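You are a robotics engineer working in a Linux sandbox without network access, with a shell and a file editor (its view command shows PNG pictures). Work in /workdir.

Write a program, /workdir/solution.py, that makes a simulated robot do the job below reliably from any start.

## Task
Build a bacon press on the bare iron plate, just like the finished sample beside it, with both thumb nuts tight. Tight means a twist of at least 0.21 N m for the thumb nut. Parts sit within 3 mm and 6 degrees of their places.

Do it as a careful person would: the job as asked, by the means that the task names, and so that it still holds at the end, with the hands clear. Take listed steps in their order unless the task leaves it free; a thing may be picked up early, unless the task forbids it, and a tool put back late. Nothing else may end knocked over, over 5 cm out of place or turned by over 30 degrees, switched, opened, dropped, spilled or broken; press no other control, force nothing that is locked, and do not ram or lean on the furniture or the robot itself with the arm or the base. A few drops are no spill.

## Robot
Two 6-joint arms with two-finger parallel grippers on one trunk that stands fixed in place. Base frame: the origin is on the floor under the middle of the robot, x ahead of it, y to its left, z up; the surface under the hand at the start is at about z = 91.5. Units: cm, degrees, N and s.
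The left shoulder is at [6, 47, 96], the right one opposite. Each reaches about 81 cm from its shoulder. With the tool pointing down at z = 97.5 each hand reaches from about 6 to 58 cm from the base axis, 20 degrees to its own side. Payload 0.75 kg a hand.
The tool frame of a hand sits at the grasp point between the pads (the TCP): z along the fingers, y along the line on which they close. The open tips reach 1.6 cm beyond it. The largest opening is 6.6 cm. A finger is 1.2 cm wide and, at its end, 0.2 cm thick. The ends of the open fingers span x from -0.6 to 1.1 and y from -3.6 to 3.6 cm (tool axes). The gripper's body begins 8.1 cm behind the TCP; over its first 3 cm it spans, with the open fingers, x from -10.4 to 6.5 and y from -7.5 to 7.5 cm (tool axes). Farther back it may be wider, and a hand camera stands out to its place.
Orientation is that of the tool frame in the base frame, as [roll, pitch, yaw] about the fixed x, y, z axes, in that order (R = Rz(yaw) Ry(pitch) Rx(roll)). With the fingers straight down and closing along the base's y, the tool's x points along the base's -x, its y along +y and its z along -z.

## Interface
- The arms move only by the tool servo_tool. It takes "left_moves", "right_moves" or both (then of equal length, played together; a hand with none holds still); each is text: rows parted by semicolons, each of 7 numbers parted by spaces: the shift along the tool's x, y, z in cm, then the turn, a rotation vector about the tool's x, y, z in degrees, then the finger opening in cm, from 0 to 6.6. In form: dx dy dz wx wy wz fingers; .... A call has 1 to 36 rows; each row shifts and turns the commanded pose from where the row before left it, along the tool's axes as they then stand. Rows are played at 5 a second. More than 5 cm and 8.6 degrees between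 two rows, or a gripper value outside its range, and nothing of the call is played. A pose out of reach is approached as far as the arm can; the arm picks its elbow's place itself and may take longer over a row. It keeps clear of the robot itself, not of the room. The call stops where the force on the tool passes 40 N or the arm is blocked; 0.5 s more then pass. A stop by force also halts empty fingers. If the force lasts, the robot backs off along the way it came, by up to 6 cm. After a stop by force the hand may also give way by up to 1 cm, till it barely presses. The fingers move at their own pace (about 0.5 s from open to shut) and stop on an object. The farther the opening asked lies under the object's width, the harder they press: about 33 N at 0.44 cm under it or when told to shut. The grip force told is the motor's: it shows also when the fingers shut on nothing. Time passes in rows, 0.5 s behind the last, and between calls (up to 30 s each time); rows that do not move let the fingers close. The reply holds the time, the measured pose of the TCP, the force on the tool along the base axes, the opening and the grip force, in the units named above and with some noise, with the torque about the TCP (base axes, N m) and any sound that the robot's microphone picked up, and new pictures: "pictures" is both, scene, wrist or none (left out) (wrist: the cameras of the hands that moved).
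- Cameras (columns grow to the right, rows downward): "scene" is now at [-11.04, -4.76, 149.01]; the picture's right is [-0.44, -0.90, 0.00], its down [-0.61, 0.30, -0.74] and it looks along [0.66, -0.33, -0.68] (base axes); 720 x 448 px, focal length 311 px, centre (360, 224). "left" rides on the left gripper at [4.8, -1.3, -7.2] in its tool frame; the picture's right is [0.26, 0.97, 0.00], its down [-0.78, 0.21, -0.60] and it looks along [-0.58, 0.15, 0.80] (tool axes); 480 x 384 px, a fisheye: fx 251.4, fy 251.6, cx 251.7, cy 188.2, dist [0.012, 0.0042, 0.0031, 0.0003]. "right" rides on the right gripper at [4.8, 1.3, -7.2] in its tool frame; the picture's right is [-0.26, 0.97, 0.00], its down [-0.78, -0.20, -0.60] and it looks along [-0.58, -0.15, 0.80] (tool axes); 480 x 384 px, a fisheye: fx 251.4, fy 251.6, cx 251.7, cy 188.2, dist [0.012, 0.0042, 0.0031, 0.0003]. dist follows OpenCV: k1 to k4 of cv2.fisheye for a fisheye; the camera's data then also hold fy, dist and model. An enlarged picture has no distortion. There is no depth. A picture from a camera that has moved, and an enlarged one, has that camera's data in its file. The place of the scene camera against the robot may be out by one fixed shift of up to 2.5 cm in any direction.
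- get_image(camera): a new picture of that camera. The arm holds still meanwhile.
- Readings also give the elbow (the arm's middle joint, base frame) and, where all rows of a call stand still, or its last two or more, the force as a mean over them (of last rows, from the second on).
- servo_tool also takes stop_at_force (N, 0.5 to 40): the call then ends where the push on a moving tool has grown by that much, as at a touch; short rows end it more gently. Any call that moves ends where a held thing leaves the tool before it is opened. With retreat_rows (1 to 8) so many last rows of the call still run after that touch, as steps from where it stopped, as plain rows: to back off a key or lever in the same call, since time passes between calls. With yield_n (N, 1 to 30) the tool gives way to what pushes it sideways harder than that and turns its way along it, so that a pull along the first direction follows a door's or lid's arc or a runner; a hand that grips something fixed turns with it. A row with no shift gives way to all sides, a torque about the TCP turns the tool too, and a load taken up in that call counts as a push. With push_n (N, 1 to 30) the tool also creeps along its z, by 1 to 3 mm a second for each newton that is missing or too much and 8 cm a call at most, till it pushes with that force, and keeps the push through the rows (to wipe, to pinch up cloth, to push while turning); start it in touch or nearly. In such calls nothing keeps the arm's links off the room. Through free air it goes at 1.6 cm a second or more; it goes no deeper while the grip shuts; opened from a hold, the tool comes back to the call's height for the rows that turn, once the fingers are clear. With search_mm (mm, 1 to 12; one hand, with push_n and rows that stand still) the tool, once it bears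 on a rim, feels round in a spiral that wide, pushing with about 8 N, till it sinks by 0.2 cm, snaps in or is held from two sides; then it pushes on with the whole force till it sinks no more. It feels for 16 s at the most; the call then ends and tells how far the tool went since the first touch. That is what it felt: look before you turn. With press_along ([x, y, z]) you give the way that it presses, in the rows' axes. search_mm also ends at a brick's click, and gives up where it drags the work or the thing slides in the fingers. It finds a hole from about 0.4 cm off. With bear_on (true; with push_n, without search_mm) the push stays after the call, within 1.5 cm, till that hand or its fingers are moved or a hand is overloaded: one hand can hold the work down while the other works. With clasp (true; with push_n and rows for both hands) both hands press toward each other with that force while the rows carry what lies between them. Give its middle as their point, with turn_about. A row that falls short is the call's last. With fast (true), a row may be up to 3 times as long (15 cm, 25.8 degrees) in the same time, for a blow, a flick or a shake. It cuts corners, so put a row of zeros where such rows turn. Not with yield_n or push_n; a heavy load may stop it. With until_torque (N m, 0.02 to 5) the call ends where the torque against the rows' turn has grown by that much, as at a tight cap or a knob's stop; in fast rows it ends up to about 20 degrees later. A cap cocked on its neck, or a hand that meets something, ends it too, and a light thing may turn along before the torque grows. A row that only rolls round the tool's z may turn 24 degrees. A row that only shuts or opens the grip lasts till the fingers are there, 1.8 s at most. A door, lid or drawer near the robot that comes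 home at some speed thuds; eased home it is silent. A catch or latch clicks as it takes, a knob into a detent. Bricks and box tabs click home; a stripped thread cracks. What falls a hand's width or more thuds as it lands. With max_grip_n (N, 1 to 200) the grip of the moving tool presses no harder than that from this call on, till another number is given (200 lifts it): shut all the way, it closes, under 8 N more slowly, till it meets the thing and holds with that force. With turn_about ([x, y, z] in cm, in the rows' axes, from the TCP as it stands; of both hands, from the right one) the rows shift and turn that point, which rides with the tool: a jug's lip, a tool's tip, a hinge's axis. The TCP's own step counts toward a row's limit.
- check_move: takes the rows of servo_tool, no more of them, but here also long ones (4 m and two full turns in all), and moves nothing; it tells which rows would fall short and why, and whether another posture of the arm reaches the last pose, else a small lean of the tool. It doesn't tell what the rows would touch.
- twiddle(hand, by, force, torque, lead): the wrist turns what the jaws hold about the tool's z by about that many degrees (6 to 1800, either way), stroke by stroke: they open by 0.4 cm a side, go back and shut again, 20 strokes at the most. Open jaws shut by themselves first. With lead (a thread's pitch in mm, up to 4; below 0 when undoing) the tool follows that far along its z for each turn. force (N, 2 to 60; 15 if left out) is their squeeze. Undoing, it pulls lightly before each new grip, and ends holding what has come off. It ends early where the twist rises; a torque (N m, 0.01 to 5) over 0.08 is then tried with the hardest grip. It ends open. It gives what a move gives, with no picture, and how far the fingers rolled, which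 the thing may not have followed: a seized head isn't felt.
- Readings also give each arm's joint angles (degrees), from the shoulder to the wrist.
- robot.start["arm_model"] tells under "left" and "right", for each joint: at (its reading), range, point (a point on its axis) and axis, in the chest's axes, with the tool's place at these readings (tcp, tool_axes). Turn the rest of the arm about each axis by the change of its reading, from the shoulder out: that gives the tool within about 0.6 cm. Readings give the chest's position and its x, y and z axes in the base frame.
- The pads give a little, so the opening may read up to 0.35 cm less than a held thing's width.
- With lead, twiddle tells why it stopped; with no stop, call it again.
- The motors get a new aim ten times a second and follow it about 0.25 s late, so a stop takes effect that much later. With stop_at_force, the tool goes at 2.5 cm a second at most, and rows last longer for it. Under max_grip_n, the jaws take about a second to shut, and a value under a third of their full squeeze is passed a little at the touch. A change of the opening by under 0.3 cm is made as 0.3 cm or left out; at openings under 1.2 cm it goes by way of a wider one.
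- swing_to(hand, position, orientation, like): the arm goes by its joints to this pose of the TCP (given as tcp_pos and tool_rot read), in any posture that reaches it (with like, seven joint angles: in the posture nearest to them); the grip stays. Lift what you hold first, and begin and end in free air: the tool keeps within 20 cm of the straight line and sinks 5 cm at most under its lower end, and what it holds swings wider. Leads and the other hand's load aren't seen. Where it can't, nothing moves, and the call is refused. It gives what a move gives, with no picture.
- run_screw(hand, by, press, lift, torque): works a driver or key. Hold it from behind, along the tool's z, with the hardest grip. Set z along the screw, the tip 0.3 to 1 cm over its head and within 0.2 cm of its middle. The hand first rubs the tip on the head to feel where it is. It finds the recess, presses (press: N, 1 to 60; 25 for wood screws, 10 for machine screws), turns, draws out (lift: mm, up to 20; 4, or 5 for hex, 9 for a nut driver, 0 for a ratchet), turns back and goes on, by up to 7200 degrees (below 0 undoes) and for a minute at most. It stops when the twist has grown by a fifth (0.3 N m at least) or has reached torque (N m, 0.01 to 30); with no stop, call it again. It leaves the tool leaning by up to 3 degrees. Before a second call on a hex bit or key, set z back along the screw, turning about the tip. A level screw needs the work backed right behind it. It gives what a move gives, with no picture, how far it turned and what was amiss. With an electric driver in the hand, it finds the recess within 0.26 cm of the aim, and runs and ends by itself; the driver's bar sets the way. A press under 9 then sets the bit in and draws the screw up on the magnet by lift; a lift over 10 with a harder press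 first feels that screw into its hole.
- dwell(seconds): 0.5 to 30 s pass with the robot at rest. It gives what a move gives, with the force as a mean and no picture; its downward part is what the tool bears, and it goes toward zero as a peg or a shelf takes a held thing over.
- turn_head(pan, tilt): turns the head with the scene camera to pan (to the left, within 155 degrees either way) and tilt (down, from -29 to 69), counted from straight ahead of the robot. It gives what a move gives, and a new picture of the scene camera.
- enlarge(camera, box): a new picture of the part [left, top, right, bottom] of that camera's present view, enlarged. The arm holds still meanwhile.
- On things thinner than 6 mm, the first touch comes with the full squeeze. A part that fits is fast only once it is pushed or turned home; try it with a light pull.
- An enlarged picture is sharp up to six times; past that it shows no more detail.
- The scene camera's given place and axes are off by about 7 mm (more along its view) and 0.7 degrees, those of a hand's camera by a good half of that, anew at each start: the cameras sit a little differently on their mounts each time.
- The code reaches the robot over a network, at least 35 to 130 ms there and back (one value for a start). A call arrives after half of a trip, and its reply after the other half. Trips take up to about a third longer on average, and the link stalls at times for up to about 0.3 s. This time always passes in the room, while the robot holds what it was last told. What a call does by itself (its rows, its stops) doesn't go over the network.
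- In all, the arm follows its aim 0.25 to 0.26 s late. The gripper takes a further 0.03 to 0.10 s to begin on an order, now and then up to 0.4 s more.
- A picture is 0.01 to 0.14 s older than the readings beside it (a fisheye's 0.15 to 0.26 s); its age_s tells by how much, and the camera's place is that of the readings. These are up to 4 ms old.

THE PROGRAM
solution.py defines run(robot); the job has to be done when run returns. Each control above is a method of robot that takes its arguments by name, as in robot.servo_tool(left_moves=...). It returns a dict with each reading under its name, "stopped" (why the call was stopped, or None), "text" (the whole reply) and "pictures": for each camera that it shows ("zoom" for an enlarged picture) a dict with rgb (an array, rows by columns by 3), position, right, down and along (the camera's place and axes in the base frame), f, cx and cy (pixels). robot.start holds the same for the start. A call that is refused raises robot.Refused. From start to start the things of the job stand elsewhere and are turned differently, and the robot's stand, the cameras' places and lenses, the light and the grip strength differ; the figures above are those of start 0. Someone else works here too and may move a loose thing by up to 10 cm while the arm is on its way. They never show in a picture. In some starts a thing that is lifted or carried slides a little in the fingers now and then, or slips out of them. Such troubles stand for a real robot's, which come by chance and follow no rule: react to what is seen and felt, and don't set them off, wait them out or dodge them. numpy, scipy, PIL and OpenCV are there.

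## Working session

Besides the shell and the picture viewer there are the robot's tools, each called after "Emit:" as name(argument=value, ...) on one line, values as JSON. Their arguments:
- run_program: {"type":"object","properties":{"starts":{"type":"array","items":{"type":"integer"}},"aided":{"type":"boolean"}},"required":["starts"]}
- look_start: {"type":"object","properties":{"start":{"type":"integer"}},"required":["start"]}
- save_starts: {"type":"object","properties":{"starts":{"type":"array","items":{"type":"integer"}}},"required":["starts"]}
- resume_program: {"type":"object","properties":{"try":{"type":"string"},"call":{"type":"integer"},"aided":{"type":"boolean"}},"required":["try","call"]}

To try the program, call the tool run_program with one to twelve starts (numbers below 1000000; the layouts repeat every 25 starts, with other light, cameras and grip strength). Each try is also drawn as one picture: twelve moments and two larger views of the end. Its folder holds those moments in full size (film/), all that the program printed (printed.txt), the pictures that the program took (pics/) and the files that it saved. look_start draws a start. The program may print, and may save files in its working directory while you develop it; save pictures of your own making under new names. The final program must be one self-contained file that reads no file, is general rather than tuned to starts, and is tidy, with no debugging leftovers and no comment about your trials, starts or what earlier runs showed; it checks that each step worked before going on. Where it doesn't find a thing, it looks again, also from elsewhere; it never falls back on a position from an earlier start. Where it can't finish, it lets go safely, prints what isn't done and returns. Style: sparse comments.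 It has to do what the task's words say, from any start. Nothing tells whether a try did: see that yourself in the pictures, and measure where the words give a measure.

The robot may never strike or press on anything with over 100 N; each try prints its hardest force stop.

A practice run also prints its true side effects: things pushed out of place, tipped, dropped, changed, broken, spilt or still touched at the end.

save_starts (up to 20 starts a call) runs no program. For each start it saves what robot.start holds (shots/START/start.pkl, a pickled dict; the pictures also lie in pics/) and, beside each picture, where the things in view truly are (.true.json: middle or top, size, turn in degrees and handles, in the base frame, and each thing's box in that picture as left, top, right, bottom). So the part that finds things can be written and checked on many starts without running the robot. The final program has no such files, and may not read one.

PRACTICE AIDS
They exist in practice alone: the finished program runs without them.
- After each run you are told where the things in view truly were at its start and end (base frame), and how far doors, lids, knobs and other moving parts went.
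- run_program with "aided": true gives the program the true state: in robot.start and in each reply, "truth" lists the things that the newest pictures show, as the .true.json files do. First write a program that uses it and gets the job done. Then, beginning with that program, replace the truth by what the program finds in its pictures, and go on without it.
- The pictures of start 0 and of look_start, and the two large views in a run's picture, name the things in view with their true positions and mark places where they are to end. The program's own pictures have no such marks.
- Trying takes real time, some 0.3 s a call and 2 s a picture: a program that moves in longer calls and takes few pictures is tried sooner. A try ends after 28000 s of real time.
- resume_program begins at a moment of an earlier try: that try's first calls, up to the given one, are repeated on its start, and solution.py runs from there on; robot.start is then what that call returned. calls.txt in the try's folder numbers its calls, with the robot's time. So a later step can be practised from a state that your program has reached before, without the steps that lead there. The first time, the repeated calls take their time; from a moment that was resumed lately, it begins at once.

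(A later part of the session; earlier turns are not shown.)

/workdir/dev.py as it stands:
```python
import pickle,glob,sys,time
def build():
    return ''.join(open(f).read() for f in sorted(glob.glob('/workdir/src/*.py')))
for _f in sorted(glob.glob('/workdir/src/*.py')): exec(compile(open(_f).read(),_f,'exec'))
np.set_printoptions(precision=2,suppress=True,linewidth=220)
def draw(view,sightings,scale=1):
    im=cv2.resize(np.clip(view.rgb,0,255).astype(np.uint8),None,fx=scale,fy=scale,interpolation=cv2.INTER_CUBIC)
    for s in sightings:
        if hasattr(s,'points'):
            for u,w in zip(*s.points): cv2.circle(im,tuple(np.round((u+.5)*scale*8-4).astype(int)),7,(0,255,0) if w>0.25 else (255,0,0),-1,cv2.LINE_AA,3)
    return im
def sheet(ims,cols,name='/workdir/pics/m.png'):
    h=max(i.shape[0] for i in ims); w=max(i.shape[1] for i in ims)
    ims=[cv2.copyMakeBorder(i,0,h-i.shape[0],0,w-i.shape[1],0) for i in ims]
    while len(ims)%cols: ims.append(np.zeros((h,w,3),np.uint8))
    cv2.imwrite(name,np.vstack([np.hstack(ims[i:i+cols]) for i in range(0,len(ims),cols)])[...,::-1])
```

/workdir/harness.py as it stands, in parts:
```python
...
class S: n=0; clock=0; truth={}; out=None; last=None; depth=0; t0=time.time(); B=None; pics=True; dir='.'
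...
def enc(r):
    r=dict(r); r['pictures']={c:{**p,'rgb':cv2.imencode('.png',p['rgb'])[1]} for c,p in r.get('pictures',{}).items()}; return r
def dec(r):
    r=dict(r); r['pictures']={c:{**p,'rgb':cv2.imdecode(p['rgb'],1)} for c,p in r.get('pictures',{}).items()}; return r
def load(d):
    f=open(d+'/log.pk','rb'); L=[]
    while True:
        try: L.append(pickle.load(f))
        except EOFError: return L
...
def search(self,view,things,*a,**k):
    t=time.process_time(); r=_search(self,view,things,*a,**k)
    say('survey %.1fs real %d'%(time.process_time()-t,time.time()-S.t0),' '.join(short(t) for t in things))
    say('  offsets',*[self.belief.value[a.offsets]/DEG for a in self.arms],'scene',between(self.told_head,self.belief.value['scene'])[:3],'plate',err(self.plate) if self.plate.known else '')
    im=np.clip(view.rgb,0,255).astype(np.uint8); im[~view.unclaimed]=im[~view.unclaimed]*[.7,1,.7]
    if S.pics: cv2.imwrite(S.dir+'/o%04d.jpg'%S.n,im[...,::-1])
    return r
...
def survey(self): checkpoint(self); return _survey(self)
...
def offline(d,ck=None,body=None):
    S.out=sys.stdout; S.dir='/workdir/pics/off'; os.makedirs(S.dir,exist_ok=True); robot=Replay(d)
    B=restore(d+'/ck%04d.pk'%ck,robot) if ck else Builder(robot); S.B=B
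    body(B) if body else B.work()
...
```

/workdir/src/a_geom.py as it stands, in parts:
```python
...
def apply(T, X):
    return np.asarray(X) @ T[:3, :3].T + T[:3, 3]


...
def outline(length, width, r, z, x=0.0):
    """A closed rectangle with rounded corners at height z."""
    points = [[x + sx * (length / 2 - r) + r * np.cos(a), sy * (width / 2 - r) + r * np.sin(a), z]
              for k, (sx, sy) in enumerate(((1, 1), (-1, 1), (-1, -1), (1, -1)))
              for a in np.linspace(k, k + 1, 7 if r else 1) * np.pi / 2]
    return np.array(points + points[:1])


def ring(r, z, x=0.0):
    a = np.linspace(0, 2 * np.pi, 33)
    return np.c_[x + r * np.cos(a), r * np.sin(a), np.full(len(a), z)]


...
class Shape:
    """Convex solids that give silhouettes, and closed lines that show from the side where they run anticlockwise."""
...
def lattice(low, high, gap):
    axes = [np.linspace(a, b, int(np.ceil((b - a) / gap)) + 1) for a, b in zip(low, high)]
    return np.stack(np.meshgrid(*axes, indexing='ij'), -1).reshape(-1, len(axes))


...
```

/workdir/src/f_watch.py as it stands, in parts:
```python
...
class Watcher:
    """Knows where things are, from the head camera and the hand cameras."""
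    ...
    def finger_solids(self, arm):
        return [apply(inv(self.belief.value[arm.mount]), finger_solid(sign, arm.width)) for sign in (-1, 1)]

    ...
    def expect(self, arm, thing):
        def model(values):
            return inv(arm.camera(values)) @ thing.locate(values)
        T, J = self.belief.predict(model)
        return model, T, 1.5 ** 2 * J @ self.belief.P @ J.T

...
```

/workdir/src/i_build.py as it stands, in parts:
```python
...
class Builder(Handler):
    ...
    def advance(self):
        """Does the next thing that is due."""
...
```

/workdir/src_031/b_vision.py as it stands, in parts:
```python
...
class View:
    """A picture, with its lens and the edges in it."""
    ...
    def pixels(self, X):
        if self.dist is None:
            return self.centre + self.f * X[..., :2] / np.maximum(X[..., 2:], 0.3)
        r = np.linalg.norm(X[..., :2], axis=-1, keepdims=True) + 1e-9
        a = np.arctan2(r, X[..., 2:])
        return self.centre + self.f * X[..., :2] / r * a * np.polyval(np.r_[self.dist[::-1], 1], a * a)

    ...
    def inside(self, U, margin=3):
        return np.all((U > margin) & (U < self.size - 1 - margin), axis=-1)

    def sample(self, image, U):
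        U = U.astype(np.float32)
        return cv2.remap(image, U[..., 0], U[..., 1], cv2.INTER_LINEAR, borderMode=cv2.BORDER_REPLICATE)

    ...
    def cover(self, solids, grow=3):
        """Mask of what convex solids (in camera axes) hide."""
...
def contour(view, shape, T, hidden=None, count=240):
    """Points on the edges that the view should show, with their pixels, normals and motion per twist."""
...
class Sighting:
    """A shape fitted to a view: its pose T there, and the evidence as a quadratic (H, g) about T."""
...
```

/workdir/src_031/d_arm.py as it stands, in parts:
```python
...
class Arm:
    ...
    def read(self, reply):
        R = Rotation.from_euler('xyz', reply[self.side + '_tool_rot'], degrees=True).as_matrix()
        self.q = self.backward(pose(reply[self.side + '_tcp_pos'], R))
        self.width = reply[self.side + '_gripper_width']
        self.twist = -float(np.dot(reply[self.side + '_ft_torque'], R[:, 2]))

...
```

```bash
cd /workdir && for s in 101 107 113 115 117 100 103 105 111 122; do n=$(grep "DROP shield" runs/033_start$s/dev.txt | awk '{print $1}'); grep "IDENT.*shield" runs/033_start$s/dev.txt | awk -v n=$n '$1>n' | head -1 | cut -c1-170 | sed "s/^/$s /"; done; cat mt.py; cat t29.py
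```

```text
101  313 433.8  IDENT shield {'shield': '0.68/0.53', 'lying shield': '0.48/1.00'} true [ 48.1 -23.1  93.6] err [ 0.73 -0.54 -0.31] yaw -0.5 tilt 166/13.9
107  441 639.1  IDENT shield {'shield': '0.65/0.82', 'lying shield': '0.40/1.00'} true [ 45.1 -28.6  92.7] err [ 0.67  0.16 -0.48] yaw -0.0 tilt 171/7.6
113  393 499.4  IDENT shield {'shield': '0.68/0.91', 'lying shield': '0.44/1.00'} true [ 39.3 -17.8  92.7] err [ 0.45  0.12 -0.7 ] yaw 1.5 tilt 169/0.0
115  333 429.5  IDENT shield {'shield': '0.78/0.58', 'lying shield': '0.60/0.40'} true [ 50.1 -23.7  92. ] err [ 0.38 -0.15  0.  ] yaw 0.3 tilt 180/0.0
117  484 671.7  IDENT shield {'shield': '0.59/1.00', 'lying shield': '0.48/1.00'} true [ 29.8 -27.3  92. ] err [ 1.04 -0.29  0.  ] yaw -1.0 tilt 180/0.0
100  311 404.5  IDENT shield {'shield': '0.66/1.00', 'lying shield': '0.78/0.33'} true [ 38.4 -24.5  92.6] err [ 0.7  -0.46  0.19] yaw 0.8 tilt 21/14.7
103  417 578.6  IDENT shield {'shield': '0.70/1.00', 'lying shield': '0.19/1.00'} true [ 32.5 -18.   92.8] err [ 0.41  0.37 -0.8 ] yaw -0.9 tilt 0/0.0
105  532 833.3  IDENT shield {'shield': '0.73/0.79', 'lying shield': '0.49/0.78'} true [ 44.8 -22.8  93.8] err [ 0.67 -0.51 -0.05] yaw 0.4 tilt 17/16.9
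111  407 540.8  IDENT shield {'shield': '0.74/0.97', 'lying shield': '0.51/0.39'} true [ 37.5 -18.   93.8] err [ 0.29 -0.44  0.14] yaw -0.9 tilt 21/26.2
122  425 595.2  IDENT shield {'shield': '0.67/1.00', 'lying shield': '0.32/1.00'} true [ 32.  -28.3  92.6] err [ 0.57  0.02 -0.43] yaw 0.9 tilt 21/21.1
import sys,cv2,numpy as np,glob
# usage: mt.py out cols scale files...
out,cols,sc=sys.argv[1],int(sys.argv[2]),float(sys.argv[3]); ims=[]
for f in sys.argv[4:]:
    im=cv2.imread(f); im=cv2.resize(im,None,fx=sc,fy=sc,interpolation=cv2.INTER_AREA if sc<1 else cv2.INTER_CUBIC)
    cv2.putText(im,f.split('/')[-1][:-4],(3,13),0,0.45,(0,0,255),1); ims.append(im)
h=max(i.shape[0] for i in ims); w=max(i.shape[1] for i in ims)
ims=[cv2.copyMakeBorder(i,0,h-i.shape[0],0,w-i.shape[1],0) for i in ims]
while len(ims)%cols: ims.append(np.zeros((h,w,3),np.uint8))
cv2.imwrite(out,np.vstack([np.hstack(ims[i:i+cols]) for i in range(0,len(ims),cols)]))
# replay: identification of dropped bars, and the plans that follow
from harness import *
import re,io,contextlib
def one(d,n):
    cks=sorted(int(f[2:6]) for f in os.listdir(d) if f.startswith('ck')); lines=open(d+'/dev.txt').read().split('\n')
    ck=max(c for c in cks if c<n)
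    # begin where it was lost
    lost=[int(l[:4]) for l in lines if ('PRINT Setback' in l) and int(l[:4])<n]
    ck=min(c for c in cks if c>=lost[-1]) if lost else ck
    def body(B):
        B.troubled=False
        while S.n<n: B.go_home(); B.survey(); B.advance()
        part=next(t for t in B.things if t.name==name); t=time.time()
        say('RES',part.kind,'mount',bool(part.kind==name and B.plan_mount(part,0,1.2)),'takes',len(list(B.takes(part))),'right',part.kind in RIGHTING and short(B.plan_righting(part,())),'drag',short(B.plan_drag(part)),'%.1fs'%(time.time()-t))
        if os.environ.get('V'):
            P=inv(B.plate.locate())@part.locate(); say('RES rel',P[:3,3],yaw_of(P)/DEG,'plate',B.plate.xy,yaw_of(B.plate.locate())/DEG)
            o=sorted(islice(B.outlets(part),30),key=lambda o:o[0])[:8]; say('RES outlets',[(round(c,1),G[:2].round().tolist()) for c,G in o])
            for lean in LEANS:
              for x in (-5.5,-3,3,5.5):
                W=part.locate()@pose((x,0,0)); g=B.grasp(B.right,part,W,lean,clearance=B.room_to_grip)
                if g:
                    T=holding(part.kind,eased(W),*g[2:]); say('RES|',round(lean/DEG),x,round(g.yaw/DEG),[(round(B.room_to_grip(B.right,part,shifted(W,s),*g[2:]),1),round(B.room(line(T,shifted(T,s),20),5.2,apart=[part]),1)) for c,s in o])
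    name=next(l for l in lines if 'IDENT' in l and int(l[:4])==n).split()[3].replace('lying','weight'); f=io.StringIO()
    with contextlib.redirect_stdout(f):
        try: offline(d,ck,body)
        except SystemExit as e: print('RES',e)
        except Setback as e: print('RES',e)
    out=f.getvalue().split('\n'); print(d[5:],n,*[re.sub(r' +',' ',l[11:]) for l in out if 'IDENT' in l][-1:],'\n     ',*[l[l.index('RES'):] for l in out if 'RES' in l],flush=True)
if __name__=='__main__':
  for a in sys.argv[1:]:
    d,ns=a.split(':')
    for n in ns.split(','): one('runs/'+d,int(n))
```

```bash
cd /workdir && cat > t34.py <<'EOF'
from harness import *
ims=[]
for s,n in [(101,313),(107,441),(113,393),(115,333),(117,484),(100,311),(103,417),(111,407)]:
    r=[x for x in load('runs/033_start%d'%s) if x[0]==n][0]; p=list(dec(r[3])['pictures'].values())[0]; im=p['rgb'][40:300,80:420].copy(); cv2.putText(im,str(s),(3,15),0,.5,(255,0,0),1); ims.append(im)
sheet(ims,4)
EOF
python3 t34.py
```

```text
(no output)
```

View /workdir/pics/m.png

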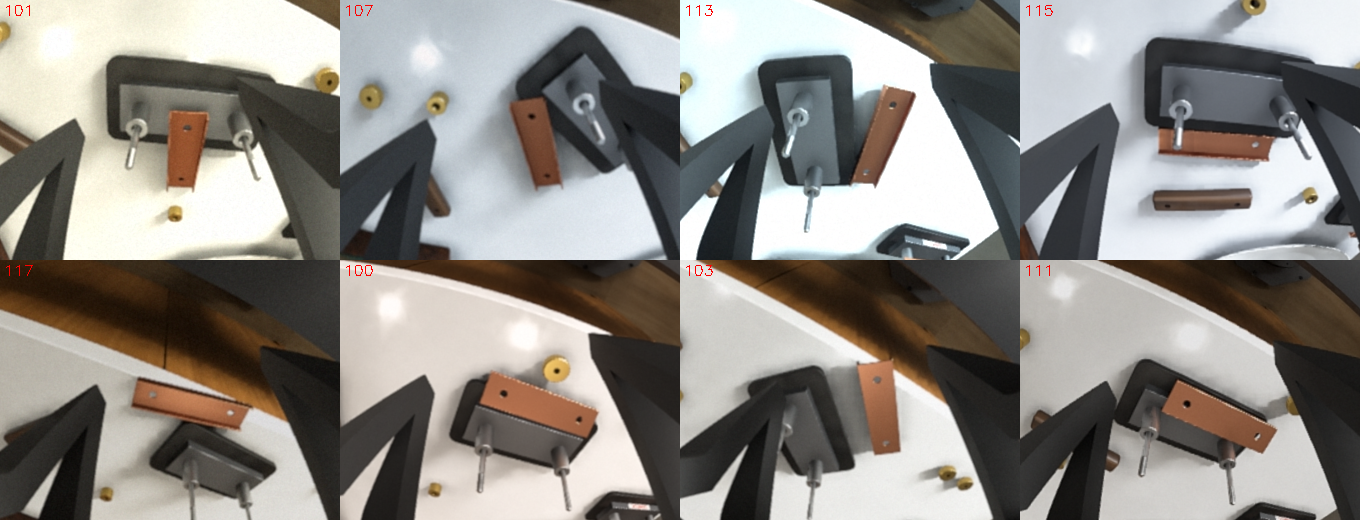

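```bash
cd /workdir && cat > t35.py <<'EOF'
# collects (view, pose, hidden mask) of shield sightings with the true tilt
from harness import *
import io,contextlib,re
out=[]; cur=[None]
_s=Watcher.sight
def sight(self,arm,view,thing,*a,**k):
    if thing.name=='shield' and thing not in self.mounted and not (len(a) and a[0]==0.5):
        c=[t for t in S.truth if 'shield' in t['name']]; _,T,cov=self.expect(arm,thing)
        if c: out.append((cur[0],S.n,c[0]['tilt'],arm.held is thing,view.rgb,dict(f=view.f,cx=view.centre[0]+.5,cy=view.centre[1]+.5,dist=view.dist),T,view.cover(self.finger_solids(arm),4),np.linalg.norm(T[:3,3])))
    return _s(self,arm,view,thing,*a,**k)
Watcher.sight=sight; S.pics=False
for s in sys.argv[2:]:
    d='runs/033_start'+s; cur[0]=s; L=open(d+'/dev.txt').read().split('\n'); cks=sorted(int(f[2:6]) for f in os.listdir(d) if f.startswith('ck'))
    for n in [int(l[:4]) for l in L if re.search(r' take shield',l)][:3]:
        ck=max(c for c in cks if c<n)
        def body(B):
            def stop(*a,**k): raise SystemExit
            B.mount=B.put_down=stop; B.survey(); B.advance()
        with contextlib.redirect_stdout(io.StringIO()):
            try: offline(d,ck,body)
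            except (SystemExit,Setback): pass
pickle.dump(out,open(sys.argv[1],'wb')); print(len(out))
EOF
(python3 t35.py sh1.pk 101 107 113 115 117 & python3 t35.py sh2.pk 100 103 105 111 122; wait) 2>&1 | tail; python3 - <<'EOF'
import pickle
for f in ('sh1.pk','sh2.pk'):
    print([(x[0],x[1],x[2],int(x[3])) for x in pickle.load(open('/workdir/'+f,'rb'))][:40])
EOF
```

```text
  File "/workdir/t35.py", line 18, in body
    B.mount=B.put_down=stop; B.survey(); B.advance()
                             ~~~~~~~~^^
  File "/workdir/harness.py", line 119, in survey
    def survey(self): checkpoint(self); return _survey(self)
                      ~~~~~~~~~~^^^^^^
  File "/workdir/harness.py", line 107, in checkpoint
    pickle.dump((S.n,B),open(S.dir+'/ck%04d.pk'%S.n,'wb'))
    ~~~~~~~~~~~^^^^^^^^^^^^^^^^^^^^^^^^^^^^^^^^^^^^^^^^^^^
AttributeError: Can't get local object 'body.<locals>.stop'Traceback (most recent call last):
  File "<stdin>", line 3, in <module>
FileNotFoundError: [Errno 2] No such file or directory: '/workdir/sh1.pk'
```

```bash
cd /workdir && sed -i 's/B.mount=B.put_down=stop; B.survey(); B.advance()/B.survey(); B.mount=B.put_down=stop; B.advance()/' t35.py && (python3 t35.py sh1.pk 101 107 113 115 117 & python3 t35.py sh2.pk 100 103 105 111 122; wait) 2>&1 | tail -3; cat > t36.py <<'EOF'
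from dev import *
D=pickle.load(open('sh1.pk','rb'))+pickle.load(open('sh2.pk','rb'))
def up(t=0.15,floor=True):
    s=bar(3.6,1.0); rims=[outline(13.5,t,0,1.0)+[0,y*(1.8-t/2),0] for y in (-1,1)]
    s.lines=[ring(0.39,0.3,x) for x in (-STUD_X,STUD_X)]+rims+[outline(13.5,3.6-2*t,0,0.3)]*floor
    return s
def holes(z): return Shape((13.5,3.6,1),[],[ring(0.39,z,x) for x in (-STUD_X,STUD_X)])
M={'n':SHAPES['shield'],'u.15':up(),'u.15nf':up(floor=False),'u.25':up(.25),'u.25nf':up(.25,False)}
for s,n,tilt,held,rgb,p,T,mask,dist in D:
    v=View({**p,'rgb':rgb}); cov=np.diag((np.array([.3,.3,.3,3*DEG,3*DEG,2*DEG]))**2); r=[]
    for k,sh in M.items():
        f=Sighting(v,sh,T,cov,lambda X,px:mask[px]); r.append(f.score)
    print(s,n,tilt,'H' if held else '-','%.0f'%dist,np.array(r))
EOF
python3 t36.py | awk 'NR%2==1' | head -70
```

```text
51
51
101 250 0 - 13 [0.73 0.47 0.51 0.5  0.49]
101 258 1 H 10 [0.6  0.38 0.48 0.35 0.37]
101 275 0 - 11 [0.77 0.38 0.52 0.41 0.53]
101 320 166 - 13 [0.7  0.52 0.58 0.47 0.47]
101 327 166 H 10 [0.57 0.51 0.52 0.51 0.54]
107 356 0 - 12 [0.79 0.4  0.54 0.41 0.49]
107 374 0 - 13 [0.79 0.39 0.54 0.39 0.55]
107 378 0 - 10 [0.79 0.39 0.54 0.42 0.55]
107 474 180 - 12 [0.69 0.47 0.52 0.46 0.52]
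107 478 180 - 12 [0.66 0.52 0.57 0.46 0.53]
107 488 180 H 10 [0.69 0.59 0.64 0.47 0.6 ]
113 373 0 - 12 [0.78 0.39 0.54 0.41 0.53]
113 380 0 H 10 [0.87 0.43 0.59 0.41 0.55]
113 428 180 - 13 [0.79 0.55 0.64 0.5  0.59]
113 438 180 H 10 [0.76 0.68 0.75 0.55 0.65]
113 591 180 - 11 [0.76 0.65 0.7  0.56 0.62]
115 255 0 - 13 [0.74 0.45 0.54 0.32 0.53]
115 259 0 - 10 [0.8  0.36 0.54 0.39 0.53]
115 277 0 - 13 [0.74 0.34 0.5  0.36 0.5 ]
115 299 0 - 13 [0.76 0.33 0.51 0.38 0.5 ]
115 305 0 H 10 [0.85 0.42 0.57 0.4  0.55]
117 443 0 - 11 [0.79 0.4  0.54 0.42 0.53]
117 461 0 - 13 [0.71 0.39 0.52 0.4  0.52]
117 470 0 H 10 [0.8  0.43 0.56 0.4  0.55]
117 507 180 - 13 [0.78 0.57 0.63 0.54 0.58]
117 517 179 H 10 [0.7  0.54 0.58 0.51 0.56]
100 291 0 - 11 [0.78 0.4  0.53 0.41 0.54]
100 318 21 - 13 [0.75 0.52 0.56 0.39 0.53]
100 322 21 - 11 [0.69 0.44 0.51 0.34 0.48]
100 344 0 - 13 [0.77 0.37 0.51 0.37 0.52]
100 350 0 H 10 [0.83 0.35 0.56 0.39 0.53]
103 377 0 - 14 [0.6  0.36 0.46 0.37 0.44]
103 383 1 H 11 [0.5  0.2  0.34 0.22 0.29]
103 400 0 - 12 [0.7  0.37 0.5  0.37 0.49]
103 450 0 - 14 [0.74 0.37 0.52 0.39 0.53]
103 459 1 H 11 [0.83 0.42 0.57 0.42 0.55]
105 191 0 - 12 [0.8  0.41 0.55 0.38 0.53]
105 495 0 - 14 [0.76 0.39 0.52 0.39 0.52]
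105 505 0 H 11 [0.79 0.41 0.55 0.39 0.52]
105 541 17 - 11 [0.7  0.4  0.49 0.38 0.49]
111 345 0 - 13 [0.74 0.42 0.54 0.34 0.53]
111 349 0 - 13 [0.8  0.35 0.55 0.41 0.54]
111 356 0 H 10 [0.71 0.34 0.47 0.31 0.43]
111 373 0 - 10 [0.72 0.37 0.49 0.37 0.49]
111 414 21 - 13 [0.76 0.43 0.52 0.38 0.45]
111 418 21 - 11 [0.68 0.39 0.52 0.37 0.49]
122 331 0 - 13 [0.85 0.46 0.58 0.45 0.59]
122 337 0 H 10 [0.85 0.42 0.58 0.41 0.55]
122 353 0 - 11 [0.8  0.38 0.53 0.41 0.52]
122 497 0 - 13 [0.66 0.43 0.49 0.37 0.44]
122 501 0 - 11 [0.67 0.35 0.47 0.34 0.46]
```

```bash
cd /workdir && cat > t37.py <<'EOF'
from dev import *
D=pickle.load(open('sh1.pk','rb'))+pickle.load(open('sh2.pk','rb'))
R={}; ims=[]
for s,n,tilt,held,rgb,p,T,mask,dist in D:
    v=View({**p,'rgb':rgb}); cov=np.diag((np.array([.3,.3,.3,3*DEG,3*DEG,2*DEG]))**2)
    f=Sighting(v,SHAPES['shield'],T,cov,lambda X,px:mask[px])
    X=lattice((-3.5,-1.6,1),(3.5,1.6,1),0.1).reshape(71,-1,3); U=v.pixels(apply(f.T,X))
    g=np.log(v.sample(v.tone,U)[...,0]); ok=v.inside(U)&(v.sample(mask.astype(np.uint8),U)==0)
    d=np.ma.median(np.ma.array(g[:,3:]-g[:,:-3],mask=~(ok[:,3:]&ok[:,:-3])),axis=0)
    R.setdefault((tilt>90,held),[]).append((round(float(np.abs(d).max()*100),1),s,n))
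    if len(ims)<8 and ((tilt>90 and n%3==0) or (len(ims)>5 and held)): ims.append(cv2.resize(draw(v,[]),None,fx=.7,fy=.7))
for k in R: print(k,sorted(r[0] for r in R[k]),max(R[k]),min(R[k]))
sheet(ims,4)
EOF
python3 t37.py
```

```text
(False, False) [0.6, 0.6, 0.7, 0.7, 0.7, 0.7, 0.9, 0.9, 1.0, 1.0, 1.0, 1.0, 1.0, 1.0, 1.0, 1.0, 1.0, 1.1, 1.1, 1.1, 1.1, 1.2, 1.2, 1.3, 1.3, 1.3, 1.4, 1.4, 1.6, 1.6, 1.6, 1.6, 1.6, 1.6, 1.7, 1.7, 1.7, 1.8, 1.9, 2.0, 2.1, 2.1, 2.1, 2.2, 2.2, 2.4, 2.6, 2.6, 2.7, 2.8, 3.0, 3.0, 3.1, 3.3, 3.7, 4.4, 4.6, 4.9, 7.1] (7.1, '111', 371) (0.6, '111', 349)
(False, True) [1.1, 1.2, 1.3, 1.4, 1.4, 1.5, 1.6, 1.7, 1.8, 1.8, 1.8, 2.1, 2.2, 2.4, 2.5, 2.6, 2.7, 2.8, 3.0, 3.2, 3.3, 3.7, 4.5, 4.5] (4.5, '122', 505) (1.1, '101', 258)
(True, False) [7.9, 9.1, 9.4, 10.1, 10.2, 10.5, 10.9, 11.1, 12.1, 12.7, 14.5, 15.8, 19.2, 21.8] (21.8, '117', 505) (7.9, '113', 430)
(True, True) [6.1, 11.1, 11.1, 13.9, 16.2] (16.2, '117', 517) (6.1, '113', 438)
```

View /workdir/pics/m.png

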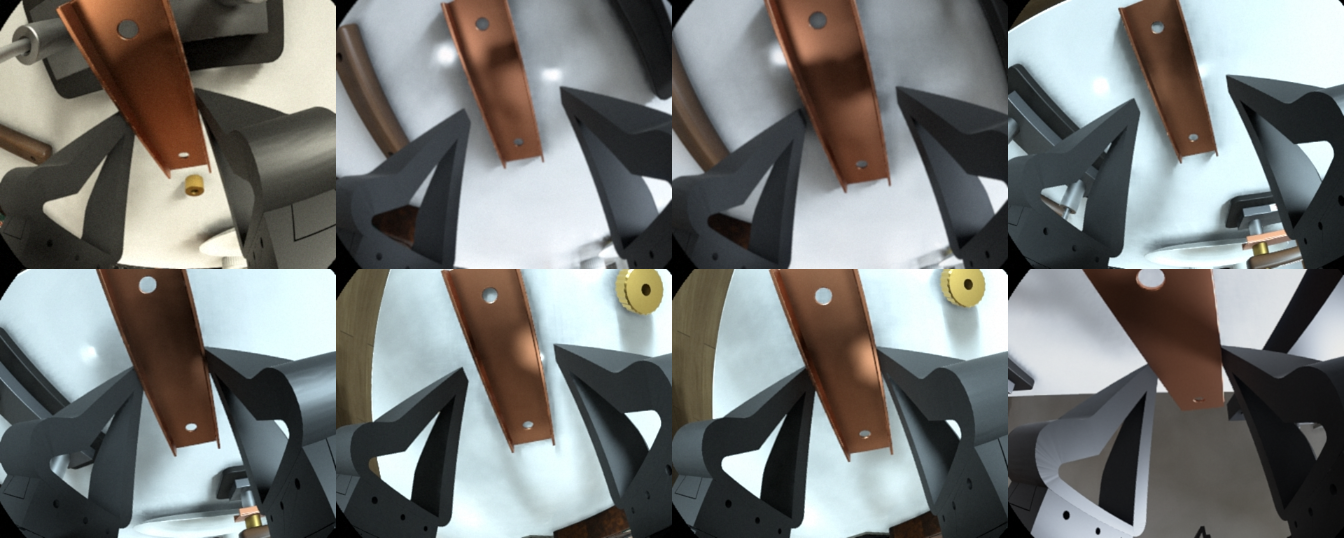

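```bash
cd /workdir && cat > t38.py <<'EOF'
from dev import *
D=pickle.load(open('sh1.pk','rb'))+pickle.load(open('sh2.pk','rb'))
def model(z,rims=True):
    top=outline(13.5,3.6,0,1.0); web=outline(13.5,3.6,0,z)
    L=[ring(0.39,z,x) for x in (-STUD_X,STUD_X)]+[web[1:3],web[3:5]]
    return Shape((13.5,3.6,1),[],L+[top[0:2],top[2:4]]*rims)
R={}
for s,n,tilt,held,rgb,p,T,mask,dist in D:
    v=View({**p,'rgb':rgb}); cov=np.diag((np.array([.6,.3,.3,2*DEG,3*DEG,2*DEG]))**2); r=[]
    for z in (1.0,0.3):
        f=Sighting(v,model(z),T,cov,lambda X,px:mask[px]); g=Sighting(v,model(z,False),f.T,1e-10*np.eye(6),lambda X,px:mask[px]); r+=[f.score,g.score]
    R.setdefault((tilt>90,held),[]).append((round(r[2]-r[0],2),round(r[3]-r[1],2)))
for k in R: print(k,[sorted(r[i] for r in R[k]) for i in (0,1)])
EOF
python3 t38.py
```

```text
(False, False) [[-0.29, -0.23, -0.23, -0.23, -0.23, -0.22, -0.22, -0.21, -0.21, -0.19, -0.18, -0.16, -0.16, -0.16, -0.15, -0.15, -0.15, -0.14, -0.14, -0.14, -0.14, -0.14, -0.14, -0.14, -0.13, -0.13, -0.13, -0.13, -0.13, -0.13, -0.13, -0.12, -0.12, -0.12, -0.12, -0.12, -0.12, -0.12, -0.12, -0.11, -0.11, -0.11, -0.1, -0.1, -0.1, -0.1, -0.1, -0.1, -0.09, -0.09, -0.09, -0.08, -0.08, -0.08, -0.08, -0.07, -0.07, -0.05, -0.04], [-0.56, -0.55, -0.54, -0.52, -0.52, -0.52, -0.51, -0.51, -0.51, -0.5, -0.49, -0.47, -0.47, -0.45, -0.45, -0.44, -0.42, -0.41, -0.41, -0.4, -0.4, -0.39, -0.38, -0.38, -0.38, -0.37, -0.37, -0.37, -0.36, -0.36, -0.35, -0.35, -0.34, -0.34, -0.34, -0.34, -0.33, -0.33, -0.32, -0.31, -0.31, -0.29, -0.28, -0.27, -0.26, -0.23, -0.22, -0.21, -0.2, -0.19, -0.19, -0.17, -0.16, -0.16, -0.12, -0.09, -0.09, -0.03, 0.15]]
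(False, True) [[-0.23, -0.19, -0.18, -0.18, -0.18, -0.17, -0.17, -0.17, -0.16, -0.16, -0.15, -0.15, -0.14, -0.14, -0.14, -0.14, -0.13, -0.11, -0.11, -0.1, -0.1, -0.09, -0.07, -0.05], [-0.59, -0.58, -0.56, -0.56, -0.51, -0.5, -0.5, -0.47, -0.47, -0.43, -0.43, -0.42, -0.41, -0.41, -0.39, -0.39, -0.38, -0.37, -0.33, -0.33, -0.32, -0.31, -0.3, -0.14]]
(True, False) [[-0.1, -0.09, -0.06, -0.06, -0.04, -0.02, -0.02, -0.02, -0.01, -0.01, -0.0, 0.02, 0.06, 0.07], [-0.15, -0.12, -0.09, -0.05, -0.02, -0.02, -0.01, -0.01, 0.0, 0.02, 0.05, 0.09, 0.22, 0.28]]
(True, True) [[-0.1, 0.0, 0.01, 0.03, 0.09], [0.02, 0.04, 0.08, 0.14, 0.26]]
```

```bash
cd /workdir && cat > t39.py <<'EOF'
exec(open('t38.py').read().split('R={}')[0])
ims=[]
for s,n,tilt,held,rgb,p,T,mask,dist in [d for d in D if d[2]>90][::3][:6]:
    v=View({**p,'rgb':rgb}); cov=np.diag((np.array([.6,.3,.3,2*DEG,3*DEG,2*DEG]))**2)
    f=Sighting(v,model(0.3),T,cov,lambda X,px:mask[px]); im=cv2.resize(rgb,None,fx=2,fy=2,interpolation=cv2.INTER_CUBIC)
    U=contour(v,model(0.3),f.T)[0]
    for u in U[::2]: cv2.circle(im,tuple(np.round((u+.5)*2).astype(int)),1,(0,255,0),-1)
    ims.append(im[:600,230:680])
sheet(ims[:3],3)
EOF
python3 t39.py
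```

```text
(no output)
```

View /workdir/pics/m.png

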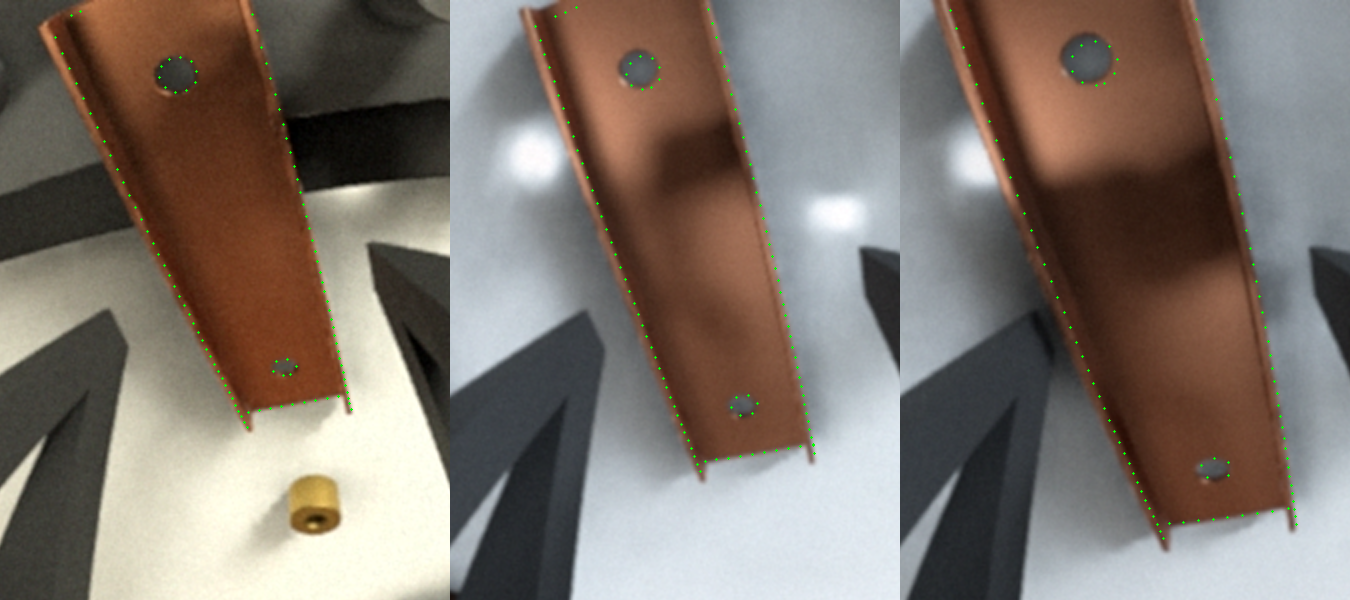

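```bash
cd /workdir && cat > t40.py <<'EOF'
from dev import *
D=pickle.load(open('sh1.pk','rb'))+pickle.load(open('sh2.pk','rb'))
def sides(w,z=1.0): o=outline(13.5,w,0,z); return [o[0:2],o[2:4]]
def ends(z): o=outline(13.5,3.3,0,z); return [o[1:3],o[3:5]]+[ring(0.39,z,x) for x in (-STUD_X,STUD_X)]
sh=lambda L: Shape((13.5,3.6,1),[],L)
for t in (0.15,0.2):
  R={}
  for s,n,tilt,held,rgb,p,T,mask,dist in D:
    v=View({**p,'rgb':rgb}); cov=np.diag((np.array([.6,.15,.15,2*DEG,2*DEG,1*DEG]))**2); h=lambda X,px:mask[px]
    a=Sighting(v,SHAPES['shield'],T,cov,h); f=Sighting(v,sh(sides(3.6)+sides(3.6-2*t)+ends(.3)),a.T,cov,h)
    g=[Sighting(v,sh(L),P,1e-10*np.eye(6),h).score for L,P in ((sides(3.6-2*t),f.T),(sides(3.6-2*t),a.T),(ends(.3),f.T),(ends(1.0),a.T))]
    R.setdefault(tilt>90,[]).append([f.score,f.score-a.score,g[0],g[1],g[2]-g[3]])
  for k in R: print(t,k,*np.percentile(R[k],[0,5,50,95,100],axis=0).T)
EOF
python3 t40.py
```

```text
0.15 False [0.32 0.34 0.39 0.45 0.56] [-0.51 -0.46 -0.38 -0.18 -0.09] [0.01 0.02 0.09 0.44 0.49] [0.01 0.02 0.05 0.11 0.2 ] [-0.67 -0.53 -0.34 -0.04  0.07]
0.15 True [0.41 0.46 0.66 0.71 0.76] [-0.3  -0.23 -0.09  0.01  0.07] [0.29 0.29 0.57 0.69 0.7 ] [0.14 0.16 0.29 0.51 0.55] [-0.27  0.01  0.2   0.32  0.32]
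0.2 False [0.28 0.32 0.37 0.43 0.51] [-0.5  -0.48 -0.39 -0.21 -0.12] [0.   0.01 0.06 0.32 0.56] [0.   0.01 0.02 0.07 0.08] [-0.63 -0.49 -0.33 -0.03  0.06]
0.2 True [0.44 0.44 0.59 0.71 0.72] [-0.27 -0.25 -0.18 -0.02  0.01] [0.19 0.21 0.42 0.6  0.7 ] [0.19 0.2  0.34 0.52 0.55] [-0.25 -0.17  0.03  0.31  0.33]
```

```bash
cd /workdir && awk '$1>=425 && $1<=480' runs/033_start122/dev.txt | grep -vE " offsets|look_around|STOPPED|see (plate|weight|grip|nut|ferrule|spacer)" | cut -c1-170 | sed 's/  */ /g' | head -40
```

```text
 425 595.2 see shield OK 0.67 1.00 sd [0.78 0.79 0.14] d [ 0.04 0. -0.01] [-0. 0. 0.] true [ 32. -28.3 92.6] err [ 0.57 0.02 -0.43] yaw 0.9 tilt 21/21.1
 425 595.2 IDENT shield {'shield': '0.67/1.00', 'lying shield': '0.32/1.00'} true [ 32. -28.3 92.6] err [ 0.57 0.02 -0.43] yaw 0.9 tilt 21/21.1
 426 599.4 go r 10 [ 29.81 -47.09 118.89] miss [-0.18 -0.09 -0.12] [-0.6 -0.4 0.6 0.5 -0.2 -0.2] F [ -8. 1. -10.] w 6.6
 430 599.4 survey 0.5s real 1377 plate[ 39.5 -22.6] sample[57.4 12.5] shield[ 32.5 -28.5] ferrule[ 44.8 -42. ] ferrule[ 50. -48.] grip[ 54.1 -53.9] nut[ 52.2 -40. ] nut[3
 430 599.4 plan_mount shield[ 32.5 -28.5] -> None 0.0s
 430 599.4 plan_relay shield[ 32.5 -28.5] -> None 0.3s
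 430 599.4 drag shield[ 32.5 -28.5]
 430 599.4 plan_drag shield[ 32.5 -28.5] -> (3.02,(0.22,right,1.28,0.00,-0.00),-3.00,[ 0. -14. 0.]) 0.4s
 431 606.1 go r 20 [ 29.81 -30.61 96.46] miss [-0.24 0.18 0.27] [ 0.8 -0.7 0.2 -0.3 0. 0.3] F [2. 0. 7.] w 5.2
 432 606.1 see shield OK 0.63 1.00 sd [0.32 0.33 0.18] d [ 0.19 -0.13 0.2 ] [-0.1 0.2 -0.6] true [ 32. -28.3 92.6] err [ 0.48 -0.09 -0.45] yaw 1.0 tilt 21/21.1
 433 607.5 go r 2 [ 30.77 -30.62 94.25] miss [-0.18 0.19 0.19] [ 0.5 -0.5 0.2 0. -0.1 -0.3] F [-0. 2. 6.] w 5.2
 434 607.5 see shield OK 0.62 1.00 sd [0.09 0.07 0.11] d [-0.02 0.01 0.08] [ 0. 0.4 -0.1] true [ 32. -28.3 92.6] err [ 0.52 -0.05 -0.44] yaw 1.0 tilt 21/21.1
 435 609.1 go r 3 [ 31.1 -30.6 93.78] miss [-0.2 0.21 0.54] [ 0.4 -1. -0.2 0.4 0.5 -0.6] F [-9. -2. 19.] w 5.22
 436 610.2 go r 2 [ 31.13 -30.61 93.76] miss [-0.17 0.2 0.53] [ 0.4 -1. -0.1 0.3 0.4 -0.5] F [-15. -2. 30.] w 5.24
 437 611.4 go r 2 [ 31.14 -30.62 93.76] miss [-0.16 0.19 0.52] [ 0.5 -1. -0. 0. 0.2 -0.2] F [-22. -6. 29.] w 5.24
 438 612.6 go r 2 [ 31.08 -30.6 93.79] miss [-0.22 0.21 0.55] [ 0.4 -1.1 -0.1 0.5 0.4 -0.7] F [-3. -2. 5.] w 5.2
 438 612.6 PRINT Setback: the right arm stopped (stopped in row 3 (right hand): the force on the tool passed its limit at 41 N (the readings are from after the stop); the
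 438 612.6 recover
 439 615.1 go r 9 [ 31.31 -30.84 106. ] miss [ 0.23 -0.24 -0.7 ] [-0.3 0.4 1. -0.6 -0.9 0.2] F [ 1. 0. -8.] w 5.2
 440 619.3 go r 16 [ 30.59 -47.43 118.2 ] miss [ 0.6 -0.43 -0.81] [-1.3 1.5 0.4 0.3 -0.1 0.3] F [-5. 1. -8.] w 5.2
 444 619.3 survey 0.5s real 1416 plate[ 39.7 -22.6] sample[57.5 12.5] shield[ 32.7 -28.5] ferrule[ 45. -42.] ferrule[ 50.2 -48. ] grip[ 54.3 -53.8] nut[ 52.4 -40. ] nut[3
 444 619.3 examine shield[ 32.7 -28.5]
 445 623.0 go r 9 [ 22.71 -35.72 108.4 ] miss [ 0.28 -0.1 -0.1 ] [ 0. -0.3 0.4 -0.7 -0.9 0.6] F [8. 5. 7.] w 6.6
 447 623.0 see shield OK 0.68 1.00 sd [0.79 0.78 0.13] d [ 0. -0.01 -0.01] [-0. -0. 0.] true [ 32. -28.3 92.6] err [ 0.77 0.01 -0.7 ] yaw 1.0 tilt 21/20.8
 447 623.0 IDENT shield {'shield': '0.67/1.00', 'lying shield': '0.53/1.00'} true [ 32. -28.3 92.6] err [ 0.77 0.01 -0.7 ] yaw 1.0 tilt 21/20.8
 448 627.1 go r 10 [ 30.13 -47.3 118.47] miss [ 0.14 -0.3 -0.54] [-0.9 0.5 0.7 0.2 -0.1 -0.7] F [ -8. 1. -11.] w 6.6
 452 627.1 survey 0.5s real 1436 plate[ 39.7 -22.6] sample[57.5 12.5] shield[ 32.9 -28.6] ferrule[ 45. -42.] ferrule[ 50.2 -48. ] grip[ 54.3 -53.8] nut[ 52.4 -40. ] nut[3
 452 627.1 plan_mount shield[ 32.9 -28.6] -> None 0.0s
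 452 627.1 plan_relay shield[ 32.9 -28.6] -> None 0.3s
 452 627.1 drag shield[ 32.9 -28.6]
 452 627.1 plan_drag shield[ 32.9 -28.6] -> (3.04,(0.24,right,1.29,0.00,-0.00),-3.00,[ 0. -14. 0.]) 0.4s
 453 633.8 go r 20 [ 30.48 -30.55 95.82] miss [ 0.07 0.38 -0.15] [ 0.8 0.8 -0.3 -0.7 -0.2 0.8] F [1. 2. 5.] w 5.2
 454 633.8 see shield OK 0.65 1.00 sd [0.32 0.32 0.17] d [0.24 0.26 0.18] [-0. 0.1 -0.5] true [ 32. -28.3 92.6] err [ 0.58 -0.1 -0.77] yaw 1.3 tilt 21/20.8
 455 635.2 go r 2 [ 31.06 -30.75 93.76] miss [-0.01 0.07 0. ] [ 0.2 0. 0. -0.1 -0.1 0. ] F [-0. 2. 6.] w 5.2
 456 635.2 see shield OK 0.62 1.00 sd [0.09 0.07 0.1 ] d [-0.08 -0.04 0.09] [ 0. 0.3 -0.2] true [ 32. -28.3 92.6] err [ 0.6 -0.1 -0.76] yaw 1.3 tilt 21/20.8
 457 636.6 go r 2 [ 31.28 -30.74 93.52] miss [-0.11 0.12 0.6 ] [ 0.3 -1. -0.3 0.2 0.7 -0.4] F [-12. -4. 23.] w 5.22
 458 637.8 go r 2 [ 31.3 -30.74 93.51] miss [-0.09 0.12 0.59] [ 0.4 -1. -0.2 -0.1 0.6 -0. ] F [-16. -2. 34.] w 5.22
 459 639.0 go r 2 [ 31.24 -30.73 93.54] miss [-0.15 0.13 0.62] [ 0.5 -1. -0.3 0.1 0.8 -0.3] F [-4. -3. 3.] w 5.22
 459 639.0 PRINT Setback: the right arm stopped (stopped in row 3 (right hand): the force on the tool passed its limit at 43 N (the readings are from after the stop); the
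 459 639.0 recover
```

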